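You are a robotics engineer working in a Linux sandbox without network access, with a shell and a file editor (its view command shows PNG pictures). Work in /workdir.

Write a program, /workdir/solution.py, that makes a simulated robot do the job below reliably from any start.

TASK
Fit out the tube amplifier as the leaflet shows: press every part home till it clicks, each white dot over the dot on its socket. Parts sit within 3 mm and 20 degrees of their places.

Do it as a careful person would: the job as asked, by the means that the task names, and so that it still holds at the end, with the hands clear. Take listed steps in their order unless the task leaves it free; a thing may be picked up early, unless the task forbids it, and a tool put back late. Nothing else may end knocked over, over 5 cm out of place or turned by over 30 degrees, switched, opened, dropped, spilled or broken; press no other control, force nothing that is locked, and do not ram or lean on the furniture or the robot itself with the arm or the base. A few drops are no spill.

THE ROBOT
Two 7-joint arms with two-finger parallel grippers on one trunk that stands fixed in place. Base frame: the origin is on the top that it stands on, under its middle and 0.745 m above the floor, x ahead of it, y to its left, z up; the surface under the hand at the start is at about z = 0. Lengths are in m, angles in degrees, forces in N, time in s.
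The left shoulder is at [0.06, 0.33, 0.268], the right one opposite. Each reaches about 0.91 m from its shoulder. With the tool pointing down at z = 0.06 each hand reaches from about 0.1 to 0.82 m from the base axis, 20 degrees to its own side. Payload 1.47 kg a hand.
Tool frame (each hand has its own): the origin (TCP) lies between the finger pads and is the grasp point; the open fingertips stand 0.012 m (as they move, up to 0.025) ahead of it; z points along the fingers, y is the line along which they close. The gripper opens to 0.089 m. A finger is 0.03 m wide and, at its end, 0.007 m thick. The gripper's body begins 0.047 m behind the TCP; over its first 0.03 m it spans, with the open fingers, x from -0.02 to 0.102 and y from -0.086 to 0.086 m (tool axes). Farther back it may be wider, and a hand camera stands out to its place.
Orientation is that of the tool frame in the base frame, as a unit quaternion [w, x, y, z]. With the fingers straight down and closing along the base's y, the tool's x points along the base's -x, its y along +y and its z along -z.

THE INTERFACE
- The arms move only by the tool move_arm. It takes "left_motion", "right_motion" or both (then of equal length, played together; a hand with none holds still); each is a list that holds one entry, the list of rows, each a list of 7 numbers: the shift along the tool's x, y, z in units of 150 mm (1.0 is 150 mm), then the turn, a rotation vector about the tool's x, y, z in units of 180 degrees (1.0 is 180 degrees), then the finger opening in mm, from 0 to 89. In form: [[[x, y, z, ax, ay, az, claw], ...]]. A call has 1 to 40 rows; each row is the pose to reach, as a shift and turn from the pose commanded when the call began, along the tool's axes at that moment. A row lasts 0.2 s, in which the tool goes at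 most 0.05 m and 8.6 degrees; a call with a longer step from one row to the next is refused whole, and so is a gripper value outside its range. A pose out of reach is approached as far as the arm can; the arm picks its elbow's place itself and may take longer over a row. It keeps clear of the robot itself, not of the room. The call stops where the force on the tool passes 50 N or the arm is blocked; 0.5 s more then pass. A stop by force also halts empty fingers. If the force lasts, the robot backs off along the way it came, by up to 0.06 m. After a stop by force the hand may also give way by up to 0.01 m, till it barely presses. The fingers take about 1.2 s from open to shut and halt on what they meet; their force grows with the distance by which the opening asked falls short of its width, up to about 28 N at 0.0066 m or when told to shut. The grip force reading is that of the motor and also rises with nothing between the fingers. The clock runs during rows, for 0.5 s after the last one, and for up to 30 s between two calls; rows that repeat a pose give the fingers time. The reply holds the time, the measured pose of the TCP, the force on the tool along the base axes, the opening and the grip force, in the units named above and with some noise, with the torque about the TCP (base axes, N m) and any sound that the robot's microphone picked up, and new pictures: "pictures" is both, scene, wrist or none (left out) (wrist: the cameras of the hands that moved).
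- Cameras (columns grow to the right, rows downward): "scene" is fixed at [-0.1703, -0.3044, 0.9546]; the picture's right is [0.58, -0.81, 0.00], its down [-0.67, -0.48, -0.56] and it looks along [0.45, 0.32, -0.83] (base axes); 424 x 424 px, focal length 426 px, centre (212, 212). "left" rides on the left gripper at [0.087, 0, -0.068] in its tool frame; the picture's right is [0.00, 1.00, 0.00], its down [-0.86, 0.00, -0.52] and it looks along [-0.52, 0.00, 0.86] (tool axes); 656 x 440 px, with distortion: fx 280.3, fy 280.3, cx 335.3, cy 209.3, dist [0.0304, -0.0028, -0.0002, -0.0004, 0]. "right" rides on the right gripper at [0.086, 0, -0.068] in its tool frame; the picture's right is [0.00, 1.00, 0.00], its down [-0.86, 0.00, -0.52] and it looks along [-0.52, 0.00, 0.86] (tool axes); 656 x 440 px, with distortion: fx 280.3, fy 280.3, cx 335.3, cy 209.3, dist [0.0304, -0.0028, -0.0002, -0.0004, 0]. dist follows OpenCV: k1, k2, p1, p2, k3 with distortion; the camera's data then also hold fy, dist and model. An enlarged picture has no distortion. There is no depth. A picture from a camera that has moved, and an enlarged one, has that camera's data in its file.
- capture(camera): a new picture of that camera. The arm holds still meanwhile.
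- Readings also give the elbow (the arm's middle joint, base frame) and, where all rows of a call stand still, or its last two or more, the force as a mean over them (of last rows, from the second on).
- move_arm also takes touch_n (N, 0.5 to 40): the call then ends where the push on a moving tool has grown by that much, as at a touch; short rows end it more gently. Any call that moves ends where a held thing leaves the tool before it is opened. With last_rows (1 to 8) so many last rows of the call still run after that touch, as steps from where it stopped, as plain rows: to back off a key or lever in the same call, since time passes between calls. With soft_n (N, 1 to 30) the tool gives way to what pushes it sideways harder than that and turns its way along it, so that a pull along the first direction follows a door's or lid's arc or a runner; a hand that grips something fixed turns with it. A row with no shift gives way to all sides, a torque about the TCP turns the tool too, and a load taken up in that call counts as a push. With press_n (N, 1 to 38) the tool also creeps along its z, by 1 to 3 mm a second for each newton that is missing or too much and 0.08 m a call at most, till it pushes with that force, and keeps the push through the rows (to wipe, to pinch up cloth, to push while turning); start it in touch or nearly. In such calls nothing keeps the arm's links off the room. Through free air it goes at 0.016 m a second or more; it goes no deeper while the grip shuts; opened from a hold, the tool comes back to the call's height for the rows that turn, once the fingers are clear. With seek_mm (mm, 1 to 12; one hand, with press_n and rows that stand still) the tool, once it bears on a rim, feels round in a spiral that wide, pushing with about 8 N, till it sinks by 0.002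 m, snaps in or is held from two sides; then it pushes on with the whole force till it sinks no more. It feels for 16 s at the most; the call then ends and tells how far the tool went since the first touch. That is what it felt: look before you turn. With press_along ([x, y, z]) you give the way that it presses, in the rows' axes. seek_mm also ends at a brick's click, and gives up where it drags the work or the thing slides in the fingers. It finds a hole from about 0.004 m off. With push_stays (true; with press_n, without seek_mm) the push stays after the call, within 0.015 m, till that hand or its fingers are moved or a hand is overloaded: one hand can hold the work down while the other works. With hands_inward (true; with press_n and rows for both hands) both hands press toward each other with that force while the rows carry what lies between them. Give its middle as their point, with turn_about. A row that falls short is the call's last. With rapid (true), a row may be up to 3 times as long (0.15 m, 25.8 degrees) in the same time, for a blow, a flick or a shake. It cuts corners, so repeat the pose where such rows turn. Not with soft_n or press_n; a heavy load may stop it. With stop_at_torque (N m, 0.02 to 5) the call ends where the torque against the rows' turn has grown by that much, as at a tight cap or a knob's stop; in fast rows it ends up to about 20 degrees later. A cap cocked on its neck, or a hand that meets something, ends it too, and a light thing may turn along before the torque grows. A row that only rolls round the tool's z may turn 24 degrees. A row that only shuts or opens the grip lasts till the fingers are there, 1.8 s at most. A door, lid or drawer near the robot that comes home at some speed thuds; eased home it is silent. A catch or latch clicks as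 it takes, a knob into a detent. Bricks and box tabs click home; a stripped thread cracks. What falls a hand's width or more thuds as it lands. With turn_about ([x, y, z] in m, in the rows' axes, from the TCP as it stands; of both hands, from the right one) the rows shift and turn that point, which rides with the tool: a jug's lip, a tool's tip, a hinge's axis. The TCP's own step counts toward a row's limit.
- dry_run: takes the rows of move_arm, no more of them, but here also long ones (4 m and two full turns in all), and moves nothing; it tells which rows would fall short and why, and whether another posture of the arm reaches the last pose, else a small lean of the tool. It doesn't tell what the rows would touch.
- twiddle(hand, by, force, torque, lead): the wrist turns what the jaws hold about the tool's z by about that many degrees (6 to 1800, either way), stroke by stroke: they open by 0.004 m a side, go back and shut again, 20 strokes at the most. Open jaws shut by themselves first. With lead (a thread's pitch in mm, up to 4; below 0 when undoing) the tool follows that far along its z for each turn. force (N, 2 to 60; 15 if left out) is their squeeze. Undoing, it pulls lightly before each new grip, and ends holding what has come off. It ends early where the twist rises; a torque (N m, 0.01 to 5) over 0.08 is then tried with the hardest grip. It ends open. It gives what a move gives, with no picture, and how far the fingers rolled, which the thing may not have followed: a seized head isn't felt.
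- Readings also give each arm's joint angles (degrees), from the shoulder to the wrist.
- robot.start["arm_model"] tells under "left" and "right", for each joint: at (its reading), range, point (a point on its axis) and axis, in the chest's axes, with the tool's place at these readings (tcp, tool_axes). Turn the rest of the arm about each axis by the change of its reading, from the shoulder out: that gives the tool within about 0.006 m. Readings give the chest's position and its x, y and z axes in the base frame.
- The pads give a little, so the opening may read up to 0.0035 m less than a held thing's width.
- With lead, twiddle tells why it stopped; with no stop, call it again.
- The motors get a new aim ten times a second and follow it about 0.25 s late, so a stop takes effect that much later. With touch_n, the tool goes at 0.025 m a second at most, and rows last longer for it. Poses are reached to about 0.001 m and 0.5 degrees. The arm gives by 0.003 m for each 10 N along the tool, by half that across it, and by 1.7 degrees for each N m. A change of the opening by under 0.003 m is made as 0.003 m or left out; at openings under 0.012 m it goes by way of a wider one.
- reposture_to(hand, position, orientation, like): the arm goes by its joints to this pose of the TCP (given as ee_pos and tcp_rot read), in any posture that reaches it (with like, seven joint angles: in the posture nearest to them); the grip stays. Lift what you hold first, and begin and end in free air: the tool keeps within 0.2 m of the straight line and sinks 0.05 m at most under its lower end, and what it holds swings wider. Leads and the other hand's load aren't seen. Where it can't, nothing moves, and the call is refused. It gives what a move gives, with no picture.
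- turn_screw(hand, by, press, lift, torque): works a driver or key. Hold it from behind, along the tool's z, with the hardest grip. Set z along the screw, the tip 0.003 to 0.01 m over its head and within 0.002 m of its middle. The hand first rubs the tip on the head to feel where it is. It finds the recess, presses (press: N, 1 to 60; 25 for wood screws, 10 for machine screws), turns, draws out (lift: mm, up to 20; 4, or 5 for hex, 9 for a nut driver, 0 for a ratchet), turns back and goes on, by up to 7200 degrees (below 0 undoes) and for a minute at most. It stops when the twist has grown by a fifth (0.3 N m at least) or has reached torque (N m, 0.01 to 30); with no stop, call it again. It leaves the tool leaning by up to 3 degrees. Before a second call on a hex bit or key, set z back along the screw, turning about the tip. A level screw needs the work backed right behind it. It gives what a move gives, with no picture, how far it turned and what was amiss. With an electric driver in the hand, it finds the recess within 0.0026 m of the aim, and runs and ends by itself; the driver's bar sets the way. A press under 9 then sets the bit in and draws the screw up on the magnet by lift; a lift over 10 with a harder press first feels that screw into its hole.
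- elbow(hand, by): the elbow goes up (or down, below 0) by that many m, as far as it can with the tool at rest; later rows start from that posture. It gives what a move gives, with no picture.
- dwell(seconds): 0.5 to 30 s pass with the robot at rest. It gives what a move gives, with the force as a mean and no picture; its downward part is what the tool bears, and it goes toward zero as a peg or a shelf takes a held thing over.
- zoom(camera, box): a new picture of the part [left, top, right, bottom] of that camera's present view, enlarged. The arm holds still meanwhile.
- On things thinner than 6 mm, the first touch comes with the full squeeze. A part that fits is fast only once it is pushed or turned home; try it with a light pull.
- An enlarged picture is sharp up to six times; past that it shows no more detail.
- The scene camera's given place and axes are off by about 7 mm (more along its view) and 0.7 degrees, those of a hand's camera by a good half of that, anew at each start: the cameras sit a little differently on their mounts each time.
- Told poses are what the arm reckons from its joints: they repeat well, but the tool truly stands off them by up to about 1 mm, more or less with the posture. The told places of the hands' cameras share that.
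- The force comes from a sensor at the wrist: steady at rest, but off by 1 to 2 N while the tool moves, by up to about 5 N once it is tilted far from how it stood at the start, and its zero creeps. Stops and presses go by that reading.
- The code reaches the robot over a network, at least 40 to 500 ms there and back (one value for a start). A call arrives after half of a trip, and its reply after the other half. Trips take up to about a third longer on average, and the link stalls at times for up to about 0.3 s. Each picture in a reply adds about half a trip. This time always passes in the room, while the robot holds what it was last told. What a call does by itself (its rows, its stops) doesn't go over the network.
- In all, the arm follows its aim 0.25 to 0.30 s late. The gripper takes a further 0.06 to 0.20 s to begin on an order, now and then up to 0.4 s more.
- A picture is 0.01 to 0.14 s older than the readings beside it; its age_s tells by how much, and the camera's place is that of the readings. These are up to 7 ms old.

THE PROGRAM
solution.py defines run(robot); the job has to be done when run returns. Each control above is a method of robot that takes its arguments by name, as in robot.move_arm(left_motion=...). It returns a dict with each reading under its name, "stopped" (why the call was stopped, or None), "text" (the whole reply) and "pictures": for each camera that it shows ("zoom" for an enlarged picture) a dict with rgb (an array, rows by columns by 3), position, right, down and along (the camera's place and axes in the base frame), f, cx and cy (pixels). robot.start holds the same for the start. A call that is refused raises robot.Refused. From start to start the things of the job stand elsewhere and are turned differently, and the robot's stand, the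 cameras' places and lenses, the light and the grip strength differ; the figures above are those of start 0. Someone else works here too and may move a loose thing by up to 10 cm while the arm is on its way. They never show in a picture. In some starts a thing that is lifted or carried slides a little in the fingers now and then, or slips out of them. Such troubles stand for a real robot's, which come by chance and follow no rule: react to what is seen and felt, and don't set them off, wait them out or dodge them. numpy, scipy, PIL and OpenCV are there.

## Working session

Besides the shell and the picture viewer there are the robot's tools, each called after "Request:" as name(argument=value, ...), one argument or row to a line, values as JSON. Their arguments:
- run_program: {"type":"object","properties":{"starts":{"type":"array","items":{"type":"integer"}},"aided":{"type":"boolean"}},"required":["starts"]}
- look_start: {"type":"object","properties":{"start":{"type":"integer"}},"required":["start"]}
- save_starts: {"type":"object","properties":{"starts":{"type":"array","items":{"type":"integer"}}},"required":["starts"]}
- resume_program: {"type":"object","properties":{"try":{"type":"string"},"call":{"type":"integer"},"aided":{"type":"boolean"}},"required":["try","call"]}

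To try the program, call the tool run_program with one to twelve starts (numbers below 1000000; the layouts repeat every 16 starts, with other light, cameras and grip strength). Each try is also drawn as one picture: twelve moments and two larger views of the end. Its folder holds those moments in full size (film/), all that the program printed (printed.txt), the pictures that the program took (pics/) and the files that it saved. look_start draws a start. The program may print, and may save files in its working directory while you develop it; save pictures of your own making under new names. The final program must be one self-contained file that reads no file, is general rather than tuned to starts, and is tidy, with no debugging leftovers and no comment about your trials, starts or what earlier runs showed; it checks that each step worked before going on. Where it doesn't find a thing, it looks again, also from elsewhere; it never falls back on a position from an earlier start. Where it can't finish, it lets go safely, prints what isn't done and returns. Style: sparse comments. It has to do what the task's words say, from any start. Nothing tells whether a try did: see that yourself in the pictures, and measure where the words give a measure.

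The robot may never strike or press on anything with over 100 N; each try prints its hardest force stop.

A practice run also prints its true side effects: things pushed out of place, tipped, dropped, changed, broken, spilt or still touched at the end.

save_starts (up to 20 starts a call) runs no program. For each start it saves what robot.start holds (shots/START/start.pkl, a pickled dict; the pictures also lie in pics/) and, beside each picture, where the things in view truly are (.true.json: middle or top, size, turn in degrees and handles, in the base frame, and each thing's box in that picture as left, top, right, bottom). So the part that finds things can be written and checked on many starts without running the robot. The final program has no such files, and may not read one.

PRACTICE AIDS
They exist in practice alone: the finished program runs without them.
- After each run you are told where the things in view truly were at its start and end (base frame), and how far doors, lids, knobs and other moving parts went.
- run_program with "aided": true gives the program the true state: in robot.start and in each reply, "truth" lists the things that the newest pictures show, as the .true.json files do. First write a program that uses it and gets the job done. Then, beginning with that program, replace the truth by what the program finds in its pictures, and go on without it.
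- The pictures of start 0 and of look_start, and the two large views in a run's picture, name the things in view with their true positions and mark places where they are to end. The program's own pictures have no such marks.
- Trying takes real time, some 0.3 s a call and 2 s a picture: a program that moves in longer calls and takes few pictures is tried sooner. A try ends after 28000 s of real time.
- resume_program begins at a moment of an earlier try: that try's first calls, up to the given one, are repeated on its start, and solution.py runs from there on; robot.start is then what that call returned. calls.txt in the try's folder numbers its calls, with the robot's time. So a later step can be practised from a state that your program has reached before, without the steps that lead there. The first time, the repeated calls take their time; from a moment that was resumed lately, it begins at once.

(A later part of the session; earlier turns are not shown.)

```bash
cd /workdir && cat src/c_shapes.py src/d_sight.py
```

```text
# ---------------------------------------------------------------- shapes

ROOM, BOARD, RACK, DECK, COIL, SHEET, SOCKET, FINGER = range(8)


def lathe(profile, sides=32):
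    around = np.linspace(0, 2 * np.pi, sides, endpoint=False)
    return np.array([[r * np.cos(a), r * np.sin(a), s] for s, r in profile for a in around])


class Turned:
    """A round body made of convex pieces, each a list of (height over the foot, radius) in mm."""

    def __init__(self, label, *pieces, at=(0, 0)):
        self.label, self.at = label, np.array([*at, 0.0])
        pieces = [np.array(piece, float) / 1000 for piece in pieces]
        self.meshes = [lathe(piece) + self.at for piece in pieces]
        self.profile = np.vstack(pieces)
        self.length, self.radius = self.profile.max(0)
        self.corners = self.at + list(itertools.product(*[(-self.radius, self.radius)] * 2, self.profile[[0, -1], 0]))

    def radius_at(self, s):
        return np.interp(s, *self.profile.T)

    def distance(self, points):
        s, r = points[..., 2], np.hypot(points[..., 0] - self.at[0], points[..., 1] - self.at[1])
        radial, axial = r - self.radius_at(s), np.maximum(self.profile[0, 0] - s, s - self.length)
        return np.hypot(np.maximum(radial, 0), np.maximum(axial, 0)) + np.minimum(np.maximum(radial, axial), 0)


class Box:
    def __init__(self, label, middle, half, R=np.eye(3)):
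        self.label, self.pose, self.half = label, Pose(np.array(middle, float), R), np.array(half, float)
        self.corners = self.pose.apply(np.array(list(itertools.product((-1, 1), repeat=3))) * self.half)
        self.meshes = [self.corners]

    def distance(self, points):
        d = np.abs(self.pose.local(points)) - self.half
        return np.linalg.norm(np.maximum(d, 0), axis=-1) + np.minimum(d.max(-1), 0)


class Hull:
    def __init__(self, corners):
        self.label, self.corners = ROOM, np.array(corners, float)
        self.planes = np.unique(ConvexHull(self.corners).equations.round(6), axis=0)

    def distance(self, points):
        return (points @ self.planes[:, :3].T + self.planes[:, 3]).max(-1)


class Kind(Turned):
    """A sort of part. Gripped from above, the fingertips come down to `reach`; from the side, to one of `waists`.
    On its way in, its foot can first meet something at the height `rim`, and it ends at `home`."""

    def __init__(self, label, name, *pieces, reach, rim=0.054, home=0.046, waists=(), dot=None):
        super().__init__(label, *pieces)
        self.name, self.reach, self.rim, self.home, self.waists, self.dot = name, reach, rim, home, waists, dot


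RECTIFIER = Kind(8, "rectifier tube", [(0, 9.3), (10, 9.3)], [(10, 15.5), (28, 15.5)],
                 [(28, 14), (60, 19), (65, 19.4), (70, 19), (89, 12.3)], [(89, 12.3), (100, 10.5), (106, 3.5)],
                 reach=0.057, waists=(0.024, 0.016, 0.034), dot=0.020)
POWER = Kind(9, "power tube", [(0, 9.3), (10, 9.3)], [(10, 15.5), (30, 15.5)],
             [(30, 14.2), (83, 14.2), (89, 11.7), (93, 7.2), (95, 2)],
             reach=0.060, waists=(0.024, 0.016, 0.032, 0.048), dot=0.020)
CAPACITOR = Kind(10, "capacitor", [(0, 9.3), (10, 9.3)], [(10, 15.5), (22, 16), (69.5, 16), (71, 14.5)],
                 reach=0.050, waists=(0.028, 0.020, 0.012, 0.036), dot=0.016)
SMALL = Kind(11, "small tube", [(0, 6.7), (8.5, 6.7)], [(8.5, 9.3), (10, 10.4), (45.5, 10.4), (53, 5.5), (57, 1)],
             reach=0.031, waists=(0.012, 0.007, 0.017))
SHIELD = Kind(12, "shield", [(0, 14), (62, 14), (64, 12)], reach=0.040, rim=0.104, home=0.043,
              waists=(0.020, 0.012, 0.004, 0.028))
KNOB = Kind(13, "knob", [(0, 12.3), (14, 12.3), (17, 10.5)], reach=0.003, rim=0.058)
JEWEL = Kind(14, "pilot jewel", [(0, 9.5), (10, 9.5), (15, 7.3), (18, 4)], reach=0.003)
KINDS = [RECTIFIER, POWER, CAPACITOR, SMALL, SHIELD, KNOB, JEWEL]

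OCTAL = [(x, 0.008) for x in (0, 0.056, -0.056, 0.108, -0.108)] + [(0.110, -0.044), (-0.110, -0.044)]
NOVAL = [(x, -0.040) for x in (0, 0.055, -0.055)]
SHAFTS = [(x, -0.082) for x in (0, 0.055, -0.055)]
LAMP = [(0.110, -0.085)]

CHASSIS = ([Box(DECK, [0, 0, 0.021], [0.135, 0.105, 0.021])]
           + [Turned(SOCKET, [(42, 17), (54, 17)], at=at) for at in OCTAL]
           + [Turned(SOCKET, [(42, 11.3), (54, 11.3)], at=at) for at in NOVAL]
           + [Turned(SOCKET, [(42, 6.4), (45, 6.4)], [(45, 3), (58, 3)], at=at) for at in SHAFTS]
           + [Turned(SOCKET, [(42, 9), (45, 9)], [(45, 5), (54, 5)], at=at) for at in LAMP]
           + [Box(COIL, [x, 0.072, 0.042 + high - 0.004 * bell], [wide - 0.007 * bell, 0.017 + 0.01 * bell, high - 0.004 * bell])
              for x, wide, high in ((-0.091, 0.031, 0.029), (0, 0.038, 0.038), (0.091, 0.031, 0.029)) for bell in (0, 1)])
PLANK = Box(BOARD, [0, 0, 0.005], [0.135, 0.14, 0.005])
TUBE_BOARD = [PLANK, Box(RACK, [0, 0.085, 0.016], [0.124, 0.023, 0.006]), Box(RACK, [0, 0, 0.016], [0.11, 0.023, 0.006])]
SMALL_BOARD = [PLANK, Box(RACK, [0, 0.085, 0.016], [0.105, 0.018, 0.006])]
PEDESTAL = [Turned(ROOM, [(0, 64), (25, 64), (30, 52), (330, 60)])]
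LEAN = turn(X, -28)
LEAFLET = [Box(SHEET, np.array([0, -0.0965, 0]) + LEAN @ [0, 0.001, 0.15], [0.21, 0.001, 0.15], LEAN)]
LEAFLET.append(Hull([*LEAFLET[0].corners, [-0.21, 0.0965, 0], [0.21, 0.0965, 0]]))
LEAFLET_FOOT = [Box(SHEET, [0, -0.0765, 0], [0.215, 0.02, 0.002])]


def fingertip(opening):
    """How far the fingertips stand ahead of the TCP; they swing on links."""
    return np.sqrt(0.055 ** 2 - (opening / 2 - 0.009) ** 2) - 0.030


def gripper(opening):
    """Eight-cornered pieces in the tool frame: three for each finger, then body, wrist, plug and camera."""
    def link(half, *corners):
        return np.array([[x, y, z] for x in (-half, half) for y, z in corners])

    def block(*faces):
        return np.array([[x, y, z] for z, back, front, half in faces for x in (back, front) for y in (-half, half)])

    h, t = opening / 2, fingertip(opening)
    finger = [link(0.015, (h, t), (h + 0.007, t), (h, t - 0.036), (h + 0.011, t - 0.036)),
              link(0.014, (h + 0.001, t - 0.036), (h + 0.012, t - 0.036), (h + 0.004, t - 0.052), (h + 0.034, t - 0.056)),
              link(0.012, (h + 0.004, t - 0.052), (h + 0.038, t - 0.056), (0.014, -0.076), (h / 2 + 0.046, -0.098))]
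    return finger + [piece * [1, -1, 1] for piece in finger] + [
        block((-0.047, -0.022, 0.022, 0.036), (-0.1, -0.037, 0.037, 0.052)),
        block((-0.1, -0.037, 0.037, 0.052), (-0.27, -0.048, 0.048, 0.048)),
        block((-0.08, -0.056, -0.03, 0.014), (-0.12, -0.056, -0.03, 0.014)),
        block((-0.056, 0.06, 0.102, 0.023), (-0.105, 0.06, 0.102, 0.023))]


def along(foot, axis):
    axis = unit(axis)
    return Pose(np.asarray(foot, float), frame(axis, X if abs(axis[0]) < 0.8 else Y))


def outline(meshes, pose, view, spacing=3.0):
    """Points on the silhouette of a union of convex meshes, in its own frame, with outward picture normals."""
    hulls = []
    for mesh in meshes:
        pixels = view.project(pose.apply(mesh))
        order = cv2.convexHull(pixels.astype(np.float32), clockwise=False, returnPoints=False).ravel()
        hulls.append((mesh[order], pixels[order]))
    points, normals = [], []
    for i, (corners, pixels) in enumerate(hulls):
        edges = np.roll(pixels, -1, 0) - pixels
        lengths = np.linalg.norm(edges, axis=1) + 1e-9
        ends = np.cumsum(lengths)
        marks = np.arange(spacing / 2, ends[-1], max(spacing, ends[-1] / 150))
        k = np.searchsorted(ends, marks)
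        t = 1 - (ends[k] - marks) / lengths[k]
        at = pixels[k] + t[:, None] * edges[k]
        free = view.inside(at, 2)
        for j, (_, other) in enumerate(hulls):
            if j != i:
                side = np.roll(other, -1, 0) - other
                side = side / (np.linalg.norm(side, axis=1, keepdims=True) + 1e-9)
                d = at[:, None] - other
                free &= (d[..., 0] * side[:, 1] - d[..., 1] * side[:, 0]).max(1) > 1.0
        points.append((corners[k] + t[:, None] * (np.roll(corners, -1, 0) - corners)[k])[free])
        normals.append((edges[k, ::-1] * [1, -1] / lengths[k, None])[free])
    return np.vstack(points), np.vstack(normals)


def sample(image, pixels):
    flat = pixels.reshape(-1, 2).astype(np.float32)
    pad = -len(flat) % 256
    grid = np.vstack([flat, np.zeros((pad + 256, 2), np.float32)]).reshape(-1, 256, 2)
    values = cv2.remap(image, grid, None, cv2.INTER_LINEAR, borderMode=cv2.BORDER_REPLICATE)
    return values.reshape((-1,) + image.shape[2:])[:len(flat)].reshape(pixels.shape[:-1] + image.shape[2:])


# ---------------------------------------------------------------- sight

class Net:
    """A small U-Net. For every second pixel it gives the odds of each label, the way to the middle of the part
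    that shows there, and how far up that part it is (-1 at the foot, 1 at the top)."""

    def __init__(self):
        data, self.layers = lzma.decompress(base64.b85decode("".join(WEIGHTS.split()))), []
        while data:
            taps, fed, made = data[:3]
            numbers = np.frombuffer(data, np.float32, 1 + made, 3)
            weights = np.frombuffer(data, np.int8, taps * fed * made, 3 + numbers.nbytes)
            self.layers.append((weights.reshape(taps, fed, made).astype(np.float32) * numbers[0], numbers[1:]))
            data = data[3 + numbers.nbytes + weights.nbytes:]

    @staticmethod
    def convolve(x, layer):
        (weights, bias), (high, wide, deep) = layer, x.shape
        if len(weights) == 1:
            return (x.reshape(-1, deep) @ weights[0] + bias).reshape(high, wide, -1)
        flat = np.pad(x, ((1, 2), (1, 1), (0, 0))).reshape(-1, deep)
        y = np.tile(bias, (high * (wide + 2), 1))
        for first in range(0, len(y), 512):
            block = y[first:first + 512]
            for tap, w in enumerate(weights):
                at = first + tap // 3 * (wide + 2) + tap % 3
                block += flat[at:at + len(block)] @ w
        return y.reshape(high, wide + 2, -1)[:, :wide]

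    def __call__(self, rgb):
        high, wide = rgb.shape[:2]
        x = np.pad(np.sqrt(rgb.astype(np.float32)) / 4 - np.float32(2.6),
                   ((0, -high % 32), (0, -wide % 32), (0, 0)), "reflect")
        layers, skips = iter(self.layers), []
        for depth in (1, 1, 2, 1, 1):
            h, w = x.shape[0] // 2, x.shape[1] // 2
            x = x.reshape(h, 2, w, 2, -1).transpose(0, 2, 1, 3, 4).reshape(h, w, -1)
            x = np.maximum(self.convolve(x, next(layers)), 0)
            for _ in range(depth):
                x = np.maximum(x + self.convolve(x, next(layers)), 0)
            skips.append(x)
        for skip in skips[-2::-1]:
            x = np.maximum(skip + self.convolve(x, next(layers)).repeat(2, 0).repeat(2, 1), 0)
            x = np.maximum(x + self.convolve(x, next(layers)), 0)
        out = self.convolve(x, next(layers))[:high // 2, :wide // 2]
        odds = np.exp(np.maximum(out[..., :-3] - out[..., :-3].max(-1, keepdims=True), -30))
        return odds / odds.sum(-1, keepdims=True), 16 * out[..., -3:-1], np.clip(out[..., -1], -1, 1)


@dataclass(eq=False)
class Spot:
    """A part as it shows in one picture."""
    view: View
    odds: np.ndarray
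    middle: np.ndarray
    worth: float


@functools.lru_cache(None)
def network():
    return Net()


def study(view):
    """Label the picture and gather the pixels that point to the same middle into spots."""
    odds, ways, heights = network()(view.rgb)
    view.odds, view.spots = np.round(255 * np.dstack([odds, heights / 2 + 0.5])).astype(np.uint8), []
    rows, columns = np.nonzero(odds[..., FINGER + 1:].sum(-1) > 0.6)
    pixels = 2 * np.c_[columns, rows] + 0.5
    middles = np.clip(pixels + ways[rows, columns], 0, view.size - 1)
    cells, votes = tuple((middles[:, ::-1] // 2).astype(int).T), np.zeros(odds.shape[:2], np.float32)
    np.add.at(votes, cells, 1)
    groups = cv2.connectedComponents(np.uint8(cv2.GaussianBlur(votes, (0, 0), 1.5) > 0.9))[1][cells]
    for group in np.unique(groups[groups > 0]):
        mine = groups == group
        worth = min(1.0, mine.sum() / 50) * (1 if view.inside(pixels[mine], 3).all() else 0.4)
        view.spots.append(Spot(view, odds[rows[mine], columns[mine], FINGER + 1:].mean(0), middles[mine].mean(0), worth))
    return view


def odds_at(view, pixels):
    return sample(view.odds, (pixels - 0.5) / 2) / np.float32(255)


@dataclass(eq=False)
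class Thing:
    """Shapes at a pose. Fixtures only slide and turn on the table; a part may lie any way."""
    shapes: list
    pose: Pose
    matched: int = 0
    seen: int = 0

    @property
    def kind(self):
        return self.shapes[0] if isinstance(self.shapes[0], Kind) else None

    @property
    def middle(self):
        return self.pose.apply(Z * self.kind.length / 2) if self.kind else self.pose.p

    @property
    def ends(self):
        return self.pose.apply([[0, 0, 0], [0, 0, self.kind.length]])

    @property
    def support(self):
        return self.matched / (self.seen + 1)

    @property
    def tilt(self):
        return angle(self.pose.axis, Z)

    def distance(self, points):
        return np.min([shape.distance(self.pose.local(points)) for shape in self.shapes], 0)

    def freedom(self):
        """The shifts and turns about its middle that a fit may make, each scaled by how far it may be off."""
        if not self.kind:
            return np.eye(6)[:, [0, 1, 5]] * [0.005, 0.005, 0.03]
        return block_diag(0.005 * np.eye(3), 0.25 * self.pose.R[:, :2])

    def nudge(self, twist):
        R, middle = rodrigues(twist[3:]), self.middle
        self.pose = Pose(middle + twist[:3] + R @ (self.pose.p - middle), R @ self.pose.R)


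def meeting(origins, directions):
    """The point nearest to all the given rays."""
    across = np.array([np.eye(3) - np.outer(unit(d), unit(d)) for d in directions])
    return np.linalg.solve(across.sum(0) + 1e-9 * np.eye(3), np.einsum("nij,nj->i", across, origins))


def find_parts(views):
    """Parts that show in at least two of the pictures."""
    spots = [spot for view in views for spot in view.spots]
    if not spots:
        return []
    eyes = np.array([spot.view.pose.p for spot in spots])
    rays = np.array([unit(spot.view.rays(spot.middle)) for spot in spots])
    odds = np.array([spot.odds for spot in spots])
    owner = np.array([views.index(spot.view) for spot in spots])
    worth = np.array([spot.worth for spot in spots])
    alike, guesses = odds @ odds.T > 0.15, []
    for i, j in zip(*np.nonzero(np.triu(alike) & (owner[:, None] != owner) & (rays @ rays.T < 0.99))):
        point = meeting(eyes[[i, j]], rays[[i, j]])
        miss = np.linalg.norm(np.cross(point - eyes, rays), axis=1)
        if max(miss[i], miss[j]) < 0.01 and -0.005 < point[2] < 0.125:
            guesses.append(worth * (alike[i] & alike[j]) * np.clip(1 - (miss / 0.016) ** 2, 0, None))
    parts, guesses = [], np.array(guesses).reshape(-1, len(spots))
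    while len(guesses) and guesses.sum(1).max() > 0.8:
        votes = guesses[guesses.sum(1).argmax()].copy()
        guesses[:, votes > 0] = 0
        group = [max(np.nonzero(owner == k)[0], key=votes.__getitem__) for k in set(owner[votes > 0])]
        if len(group) > 1:
            parts.append(part_from([spots[i] for i in group], votes[group]))
    return parts


def likeness(kind, middles, axes, views):
    """How well a part at each of these places would explain the pictures; 1 for a perfect side view."""
    heights = np.linspace(0.05, 0.95, 10) * kind.length
    radii, total = kind.radius_at(heights), 0.0
    for view in views:
        toward = view.pose.p - middles
        facing = np.sum(toward * axes, 1, keepdims=True) / np.linalg.norm(toward, axis=-1, keepdims=True)
        aside = np.cross(axes, toward + 1e-6)
        aside /= np.linalg.norm(aside, axis=1, keepdims=True)
        front = np.cross(aside, axes)
        flank = [(s, r * (np.sqrt(1 - k * k) * front + k * aside)) for s, r in zip(heights, radii) for k in (-0.7, 0, 0.7)]
        end = np.where(facing > 0, kind.length, 0), np.where(facing > 0, radii[-1], radii[0])
        face = [(end[0], 0.6 * end[1] * way) for way in (front, -front, aside, -aside)]
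        up = np.array([s / kind.length + 0 * facing for s, _ in flank + face])
        pixels = view.project(middles + (up - 0.5) * kind.length * axes + np.array([out for _, out in flank + face]))
        area = np.array([np.sqrt(np.abs(1 - facing[:, 0] ** 2)) / 30] * 30
                        + [np.abs(facing[:, 0]) * kind.radius * 0.4 / kind.length] * 4)
        odds = odds_at(view, pixels)
        match = odds[..., FINGER + 1:-1].sum(-1) * 0.3 + odds[..., kind.label] * 0.7
        score = match * (1 - np.abs(odds[..., -1] - up[..., 0])) - odds[..., :DECK].sum(-1)
        total = total + np.sum(score * area * view.inside(pixels), 0)
    return total / len(views)


def part_from(spots, weights):
    """The kind and lie of part that best explains the spots."""
    views = [spots[i].view for i in np.argsort(-weights)[:5]]
    middle = meeting([spot.view.pose.p for spot in spots], [spot.view.rays(spot.middle) for spot in spots])
    kind = KINDS[int(np.argmax(weights @ [spot.odds for spot in spots]))]
    rise = np.linspace(-1, 1, 500)
    axes = np.array([np.sqrt(1 - z * z) * level(137.508 * i) + z * Z for i, z in enumerate(rise)])
    axis = axes[likeness(kind, middle + 0 * axes, axes, views).argmax()]
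    middles = middle + np.outer(np.linspace(-0.3, 0.3, 13) * kind.length, axis)
    middle = middles[likeness(kind, middles, axis + 0 * middles, views).argmax()]
    return Thing([kind], along(middle - axis * kind.length / 2, axis))


def sense(part, views):
    """How much better the part explains the pictures than it would the other way round."""
    this, other = likeness(part.kind, np.array([part.middle] * 2), np.outer([1, -1], part.pose.axis), views)
    return (this - other) * len(views)


def edges(thing, view, reach):
    """Outline points, their picture normals, how far off the labels change there, and how many points find no edge."""
    found, missed = [], 0
    steps = np.arange(-reach, reach + 0.5)
    for shape in thing.shapes:
        corners = view.pose.local(thing.pose.apply(shape.corners))
        if shape.label in (ROOM, COIL) or corners[:, 2].min() < 0.02:
            continue
        pixels = view.centre + view.f * corners[:, :2] / corners[:, 2:]
        if np.any(pixels.max(0) < 0) or np.any(pixels.min(0) > view.size):
            continue
        points, normals = outline(shape.meshes, thing.pose, view)
        points = thing.pose.apply(points)
        odds = odds_at(view, view.project(points)[:, None] + steps[:, None] * normals[:, None])
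        own, ground = odds[..., shape.label], odds[..., :min(shape.label, FINGER)].sum(-1)
        lead, plain = own - ground, own + ground > 0.6
        crossing = (lead[:, :-1] > 0) & (lead[:, 1:] <= 0) & plain[:, :-1] & plain[:, 1:]
        offs = np.where(crossing, steps[:-1] + lead[:, :-1] / np.maximum(-np.diff(lead), 1e-6), np.inf)
        off = offs[np.arange(len(offs)), np.abs(offs).argmin(1)]
        missed += np.sum(plain.all(1) & (np.abs(off) > 2.5))
        found.append(np.c_[points, normals, off][np.isfinite(off)])
    found = np.vstack(found + [np.zeros((0, 6))])
    return found[:, :3], found[:, 3:5], found[:, 5], missed


def fit(things, views, reaches=(8, 5, 3, 3), slack=None):
    """Move the things till their outlines lie on the labels' edges.

    With slack (shift, turn) each hand's camera may also move on its mount; those moves are returned."""
    hands = sorted({view.hand for view in views}) if slack else []
    trims, loose = {hand: Pose() for hand in hands}, np.repeat(slack or (0, 0), 3)
    starts = np.cumsum([0] + [thing.freedom().shape[1] for thing in things] + [6] * len(hands))
    moved = np.zeros(starts[-1])
    for reach in reaches:
        H, g = np.eye(len(moved)), -moved
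        for k, thing in enumerate(things):
            thing.matched = thing.seen = 0
            for view in views:
                points, normals, off, missed = edges(thing, view, reach)
                thing.matched += np.sum(np.abs(off) <= 2.5)
                thing.seen += np.sum(np.abs(off) <= 2.5) + missed
                c = view.pose.local(points)
                slope = view.f / c[:, 2:] * np.c_[normals, -np.sum(normals * c[:, :2], 1) / c[:, 2]]
                pull = slope @ view.pose.R.T
                J = np.c_[pull, np.cross(points - thing.middle, pull)] @ thing.freedom()
                at = np.arange(starts[k], starts[k + 1])
                if slack:
                    J = np.c_[J, -np.c_[slope, np.cross(c, slope)] * loose]
                    at = np.r_[at, starts[len(things) + hands.index(view.hand)] + np.arange(6)]
                weight = (0.5 if thing.kind else 0.2) / (1 + (off / (0.4 * reach)) ** 2)
                H[np.ix_(at, at)] += J.T @ (weight[:, None] * J)
                g[at] += J.T @ (weight * off)
        step = np.linalg.solve(H, g)
        moved += step
        steps = np.split(step, starts[1:-1])
        for thing, mine in zip(things, steps):
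            thing.nudge(thing.freedom() @ mine)
        for hand, mine in zip(hands, steps[len(things):]):
            change = Pose(mine[:3] * loose[:3], rodrigues(mine[3:] * loose[3:]))
            trims[hand] = trims[hand] @ change
            for view in views:
                view.pose = view.pose @ change if view.hand == hand else view.pose
    return trims


def locate(shapes, views, yaws, taken=()):
    """The pose at which a plan of the shapes best matches the labels, laid out on the table."""
    cell = 0.005
    grid = np.stack(np.meshgrid(np.arange(0, 0.8, cell), np.arange(-0.75, 0.85, cell), [0.0]), -1)[:, :, 0]
    free = np.ones(grid.shape[:2], bool)
    for thing in taken:
        free &= thing.shapes[0].distance(thing.pose.local(grid + Z * 0.005)) > 0
    labels = sorted({shape.label for shape in shapes} - {ROOM})
    maps = []
    for label in labels:
        height = np.median([shape.corners[:, 2].max() for shape in shapes if shape.label == label])
        total, count = np.zeros((2,) + grid.shape[:2], np.float32)
        for view in views:
            pixels = view.project(grid + Z * height)
            seen = view.inside(pixels) & free
            odds = odds_at(view, pixels[seen])
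            total[seen] += odds[:, label]
            count[seen] += 1 - odds[:, FINGER:].sum(1)
        maps.append(total / (count + 0.3))
    best = -np.inf, None
    for yaw in yaws:
        R, plan = turn(Z, yaw), np.zeros((97, 97), np.uint8)
        for shape in shapes:
            hull = cv2.convexHull((((np.vstack(shape.meshes) @ R.T)[:, :2] / cell + 48) * 16).astype(np.int32))
            cv2.fillConvexPoly(plan, hull, shape.label, shift=4)
        around = cv2.dilate(plan, np.ones((9, 9), np.uint8)) > 0
        score = sum(cv2.filter2D(odds, -1, np.float32((plan == label) - 0.5 * (around & (plan != label))),
                                 borderType=cv2.BORDER_CONSTANT) for label, odds in zip(labels, maps))
        _, most, _, (column, row) = cv2.minMaxLoc(score)
        if most > best[0]:
            best = most, Pose(grid[row, column], R)
    return best[1]


def best_of(things, views):
    fit(things, views, (14, 8, 5))
    return max(things, key=lambda thing: thing.matched * thing.support ** 2)


def find_fixtures(views):
    """The chassis, the two boards and the leaflet."""
    found = [Thing(CHASSIS, locate(CHASSIS, views, range(0, 360, 5)))]
    for _ in range(2):
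        plank = locate([PLANK], views, range(0, 90, 5), found)
        found.append(best_of([Thing(board, plank.rolled(90 * quarter))
                              for board in (TUBE_BOARD, SMALL_BOARD) for quarter in range(4)], views))
    foot = locate(LEAFLET_FOOT, views, range(-130, -49, 4))
    found.append(best_of([Thing(LEAFLET, foot @ Pose(X * shift)) for shift in np.arange(-0.2, 0.21, 0.025)], views))
    return found


def find_dot(part, views):
    """The turn about the part's axis at which its white dot lies, and how clearly it shows.

    Glare keeps its place in the picture while the part rolls, so the dot has to show in every picture that faces it."""
    kind, bearings = part.kind, np.arange(0, 360, 3)
    outward = np.array([level(bearing) for bearing in bearings])
    heights = kind.dot + np.arange(-0.008, 0.0081, 0.001)
    surface = part.pose.apply(np.array([kind.radius_at(kind.dot) * outward + Z * s for s in heights]))
    marks = []
    for view in views:
        toward = view.pose.p - surface[8]
        facing = np.sum(outward @ part.pose.R.T * toward, 1) / np.linalg.norm(toward, axis=1)
        white = sample(view.rgb, view.project(surface)).min(-1).astype(np.float32)
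        white = cv2.blur(np.hstack([white] * 3), (7, 3))[:, len(bearings):-len(bearings)]
        around = np.maximum(np.roll(white, 8, 1), np.roll(white, -8, 1))
        marks.append(np.where(facing > 0.35, (white - around)[5:12].max(0), np.nan))
    score = np.nan_to_num(np.fmin.reduce(marks))
    weights = np.clip(score - 0.5 * score.max(), 0, None) * (np.abs(wrap(bearings - bearings[score.argmax()])) < 20)
    rival = score[np.abs(wrap(bearings - bearings[score.argmax()])) > 25].max()
    return heading(weights @ outward), score.max() - max(rival, 0)


def settle(part, views):
    """Turn the part end for end if that suits the pictures better, and fit it finely."""
    if sense(part, views) < 0:
        part.pose = along(part.ends[1], -part.pose.axis)
    fit([part], views, (5, 3, 3))
```

```bash
cd /workdir && cat src/e_grips.py src/f_bench.py
```

```text
# ---------------------------------------------------------------- grips

CROWN, WAIST, SHIFT = "crown", "waist", "shift"


@functools.lru_cache(None)
def skin(millimetres):
    """Points all over the gripper at that opening, closest on the fingertips."""
    points = []
    for piece in gripper(min(millimetres / 1000, OPEN)):
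        corners, spacing = piece.reshape(2, 2, 2, 3), 0.005 if piece[:, 2].max() > 0 else 0.011
        counts = [2 + int(np.linalg.norm(np.diff(corners, axis=k), axis=-1).max() / spacing) for k in range(3)]
        grid = np.einsum("ia,jb,kc,abcd->ijkd", *[np.linspace([1, 0], [0, 1], n) for n in counts], corners)
        outer = np.ones(counts, bool)
        outer[1:-1, 1:-1, 1:-1] = False
        points.append(grid[outer])
    return np.vstack(points)


def body(opening, held=None):
    """Points on the gripper and on what it holds, in the tool frame."""
    points = skin(round(1000 * opening))
    if held is None:
        return points
    heights = np.linspace(0, held.kind.length, 12)
    return np.vstack([points, held.pose.apply(lathe(zip(heights, held.kind.radius_at(heights)), 12))])


def gripper_at(tool, opening):
    return Thing([Hull(piece) for piece in gripper(opening)], tool)


class Clutter:
    """Things to keep clear of, with the table under them."""

    def __init__(self, things, table=0.0):
        self.table = table
        self.shapes = [(thing.pose, shape) for thing in things for shape in thing.shapes]
        corners = [pose.apply(shape.corners) for pose, shape in self.shapes]
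        self.low, self.high = (np.reshape([end(c, 0) for c in corners], (-1, 3)) for end in (np.min, np.max))

    def distances(self, points, enough):
        least = np.minimum(points[:, 2] - self.table, enough)
        low, high = self.low - enough, self.high + enough
        for i in np.nonzero(np.all((low < points.max(0)) & (high > points.min(0)), 1))[0]:
            near = np.nonzero(np.all((points > low[i]) & (points < high[i]), 1))[0]
            pose, shape = self.shapes[i]
            least[near] = np.minimum(least[near], shape.distance(pose.local(points[near])))
        return least

    def clearance(self, points, poses, enough=0.01):
        least = enough
        for pose in poses:
            least = min(least, self.distances(pose.apply(points), enough).min())
            if least < 0:
                break
        return least


def tightness(clearance, wanted=0.004):
    return np.inf if clearance < 0.0008 else 4 * max(0.0, 1 - clearance / wanted) ** 2


def cheapest(options, surcharge, limit=np.inf):
    """Of (cost, option) pairs, the one that is cheapest with its surcharge, which is only reckoned where it matters."""
    best, choice = limit, None
    for cost, option in sorted(options, key=lambda pair: pair[0]):
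        if cost >= best:
            break
        total = cost + surcharge(option)
        if total < best:
            best, choice = total, option
    return best, choice


@dataclass
class Grip:
    """A tool pose in the part's frame. CROWN serves to press it home, WAIST to hand it over, SHIFT to lay it elsewhere."""
    cost: float
    use: str
    tool: Pose
    width: float
    opening: float

    def approach(self, part):
        tool = part @ self.tool
        return [tool.advanced(-back) for back in (0.003, 0.01, 0.02, 0.035, 0.06)]


def with_openings(cost, use, tool, width):
    return [Grip(cost + extra, use, tool, width, width + play)
            for play, extra in ((0.016, 0), (0.01, 0.3), (0.006, 1.2)) if width + play <= OPEN]


def crown_grips(kind, yaws):
    for (short, cost), yaw in itertools.product(((0, 0), (0.003, 0.7)), yaws):
        tip = kind.reach + short
        width = 2 * kind.radius_at(np.linspace(tip, tip + 0.036, 19)).max()
        yield from with_openings(cost, CROWN, Pose(Z * (tip + fingertip(width)), pointing_down(yaw)), width)


def side_grips(kind, use, waists, pitches, rolls):
    """Grips across the part, from its +x side. Pitches lean the hand toward its top, rolls round it; all carry costs."""
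    heights = np.arange(0.0005, kind.length, 0.001)
    radii = kind.radius_at(heights)
    bites = {0.009: 0, 0.006: 0.05, 0.004: 0.25, 0.0028: 0.7, 0.001: 0.9, -0.001: 1.1}
    for waist, pitch, bite in itertools.product(waists, pitches, bites):
        cos, sin = level(pitch)[:2]
        across, deep = cos * (heights - waist), bite + sin * (heights - waist)
        padded = (np.abs(across) < 0.015) & (deep > 0.002)
        width = 2 * radii[padded].max(initial=0)
        hold = np.sum(np.minimum(deep / 0.005, 1)[padded & (radii > width / 2 - 0.0015)])
        if hold < 3:
            continue
        cost = waists[waist] + pitches[pitch] + bites[bite] + 6 / hold + 2 * (width < 1.5 * kind.radius)
        for roll, flip in itertools.product(rolls, (1, -1)):
            R = frame(-cos * level(roll) - sin * Z, flip * (sin * level(roll) - cos * Z))
            tool = Pose(Z * waist, R).advanced(bite - fingertip(width))
            yield from with_openings(cost + rolls[roll] + 0.6 * (use == WAIST and flip < 0), use, tool, width)


def end_grips(kind):
    """Grips from end to end, for a part with no room at its sides."""
    for roll, aside, bite, flip in itertools.product((0, 15, -15, 30, -30), (0, 0.005, -0.005, 0.009, -0.009),
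                                                     (0.008, 0.005), (1, -1)):
        R = frame(-level(roll), flip * level(roll + 90))
        tool = Pose(Z * kind.length / 2 + aside * R[:, 0], R).advanced(bite - fingertip(kind.length))
        yield from with_openings(3 + 0.02 * abs(roll) + 60 * abs(aside) + 0.004 / bite, SHIFT, tool, kind.length)


@functools.lru_cache(None)
def grips_for(kind, upright):
    """All ways to take up a part whose +x side faces up, with the corners of the fingertips and each approach."""
    def leans(cost, *angles):
        return {sign * lean: cost * lean for lean in angles for sign in (1, -1)}

    grips = list(crown_grips(kind, range(0, 360, 15))) if upright else []
    if not kind.waists:
        pitches = {pitch: 3 + max(0, 30 - pitch) / 10 for pitch in (-60, -30, 0, 12, 22, 30, 40, 60, 75, 90)}
        rolls = leans(0.001, 0, 12, 25, 45, 68, 90, 112, 135, 158, 180)
        grips += side_grips(kind, SHIFT, dict.fromkeys((0.004, 0.008, 0.012), 0), pitches, rolls)
    elif not upright:
        waists = {waist: 0.2 * rank for rank, waist in enumerate(kind.waists)}
        grips += side_grips(kind, WAIST, waists, leans(0.015, 0, 12, 25), leans(0.02, 0, 7, 15, 25, 38))
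        waists = {waist: 3 + 15 * abs(waist - kind.length / 2) for waist in np.linspace(-0.006, kind.length + 0.002, 8)}
        grips += side_grips(kind, SHIFT, waists, leans(0.015, 0, 20, 40), leans(0.02, 0, 10, 22))
        grips += end_grips(kind)
    corners = np.array(list(itertools.product(np.linspace(-0.015, 0.015, 4), (-0.007, -1e-6, 1e-6, 0.007))))
    tips = np.array([g.tool.apply(np.c_[corners + np.sign(corners) * [0, g.opening / 2], [fingertip(g.width)] * 16])
                     for g in grips])
    return grips, tips, np.array([grip.tool.axis for grip in grips])


def crown_beside(kind, giver, width):
    """Grips on the crown that stay clear of a hand on the waist; giver is that hand's pose in the part's frame."""
    other = Clutter([gripper_at(giver, width), gripper_at(giver, width + 0.016)], table=-1)
    for quarter in range(4):
        options = [(grip.cost, grip) for grip in crown_grips(kind, [heading(giver.axis) + 90 * quarter])]
        cost, grip = cheapest(options, lambda g: tightness(other.clearance(body(g.opening), g.approach(Pose())), 0.007))
        if grip:
            yield cost + 0.5 * (quarter % 2 == 0), grip


def best_grip(part, others, reach=lambda poses: 0.0):
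    """The grip with the best hold that has room, can be handed on and is in reach. Turns the part's x upward."""
    part.pose = part.pose.rolled(heading(part.pose.R[2]))
    grips, tips, ways = grips_for(part.kind, part.tilt < 15)
    clutter, handovers = Clutter(others), {}
    ways = ways @ part.pose.R.T
    steep = np.nonzero(ways[:, 2] < -0.68)[0]
    tips, ways = part.pose.apply(tips[steep]), ways[steep]
    under, beside = (clutter.distances((tips - back * ways[:, None]).reshape(-1, 3), 0.005).reshape(-1, 16).min(1)
                     for back in (0, 0.003))
    options = [(grips[i].cost + tightness(room) / 2 + 0.7 * (1 + way[2]) + 0.2 * (gap < 0.002), grips[i])
               for i, gap, room, way in zip(steep, under, beside, ways) if gap > 0.0002]

    def surcharge(grip):
        cost = tightness(clutter.clearance(body(grip.opening), grip.approach(part.pose), 0.005)) / 2
        if cost < np.inf and grip.use == WAIST:
            key = tuple(np.round([grip.tool.p[2], *grip.tool.R[2]], 3))
            if key not in handovers:
                handovers[key] = min([c for c, _ in crown_beside(part.kind, grip.tool, grip.width)] + [np.inf])
            cost += handovers[key]
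        return cost + reach(grip.approach(part.pose)) if cost < np.inf else cost

    return cheapest(options, surcharge, 12)


# ---------------------------------------------------------------- the bench

@dataclass(eq=False)
class Seat:
    kind: Kind
    at: tuple
    done: bool = False
    tries: int = 0


class Bench:
    """What is known of the table and the things on it."""

    def __init__(self, hands):
        self.pedestals = [Thing(PEDESTAL, Pose(hand.chain.shoulder * [1, 1, 0])) for hand in hands]
        self.fixtures, self.loose = [], []
        order = ((RECTIFIER, OCTAL[:1]), (POWER, OCTAL[1:5]), (CAPACITOR, OCTAL[5:]), (SMALL, NOVAL), (SHIELD, NOVAL),
                 (KNOB, SHAFTS), (JEWEL, LAMP))
        self.seats = [Seat(kind, at) for kind, places in order for at in places]

    @property
    def chassis(self):
        return self.fixtures[0]

    def home(self, seat):
        """The pose of a part that is pressed home; its x, the side of the dot, faces the front."""
        return self.chassis.pose @ Pose(np.array([*seat.at, seat.kind.home]), frame(Z, -Y))

    def fitted(self):
        return [Thing([seat.kind], self.home(seat)) for seat in self.seats if seat.done]

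    def things(self):
        return self.pedestals + self.fixtures + self.fitted() + self.loose

    def lacking(self):
        return sum(max(0, sum(seat.kind is kind and not seat.done for seat in self.seats)
                       - sum(part.kind is kind for part in self.loose)) for kind in KINDS)

    def parts_in(self, views):
        """The loose parts that the pictures bear out."""
        fitted, parts = self.fitted(), []
        found = [part for part in find_parts(views)
                 if not any(other.distance(part.middle) < 0.004 for other in fitted)]
        fit(found, views, (10, 8, 5))
        for part in found:
            settle(part, views)
        for part in sorted(found, key=lambda part: -part.matched * part.support):
            if (part.support > 0.5 and part.matched > 25 and self.borne(part)
                    and all(other.distance(part.middle) > 0.003 for other in parts + fitted)):
                parts.append(part)
        return parts

    def borne(self, part):
        """Whether the part rests on something, not in the air or under the table."""
        rim = part.pose.apply(np.vstack(part.kind.meshes))
        return -0.008 < Clutter(self.pedestals + self.fixtures + self.fitted()).distances(rim, 0.04).min() < 0.03

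    def update(self, views, spot):
        """Take in close pictures of a spot: parts that came, went or moved."""
        fresh = self.parts_in(views)
        for old in list(self.loose):
            twin = next((part for part in fresh if old.distance(part.middle) < 0.003), None)
            near = np.linalg.norm((old.middle - spot)[:2])
            if twin and near > 0.15 and twin.kind is old.kind:
                fresh.remove(twin)
            elif twin or near < 0.01 or likeness(old.kind, old.middle[None], old.pose.axis[None], views)[0] < -0.3:
                self.loose.remove(old)
        self.loose += fresh

    def floors(self):
        """A test for footprints: the height of the table or board under one that is level and bare, else None."""
        clutter = Clutter(self.things(), table=-1)
        corners = np.vstack([thing.pose.apply(thing.shapes[0].corners) for thing in self.fixtures])
        surely_table = ConvexHull(corners[corners[:, 2] < 0.02, :2]).equations

        def floor(points):
            for height in (2 * PLANK.half[2], 0.0):
                above, below = (clutter.distances(points * [1, 1, 0] + Z * (height + d), 0.01) for d in (0.009, -0.002))
                borne = below.max() < 0 if height else np.max(points[:, :2] @ surely_table[:, :2].T + surely_table[:, 2]) < 0
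                if borne and above.min() > 0.008:
                    return height
            return None

        return floor
```

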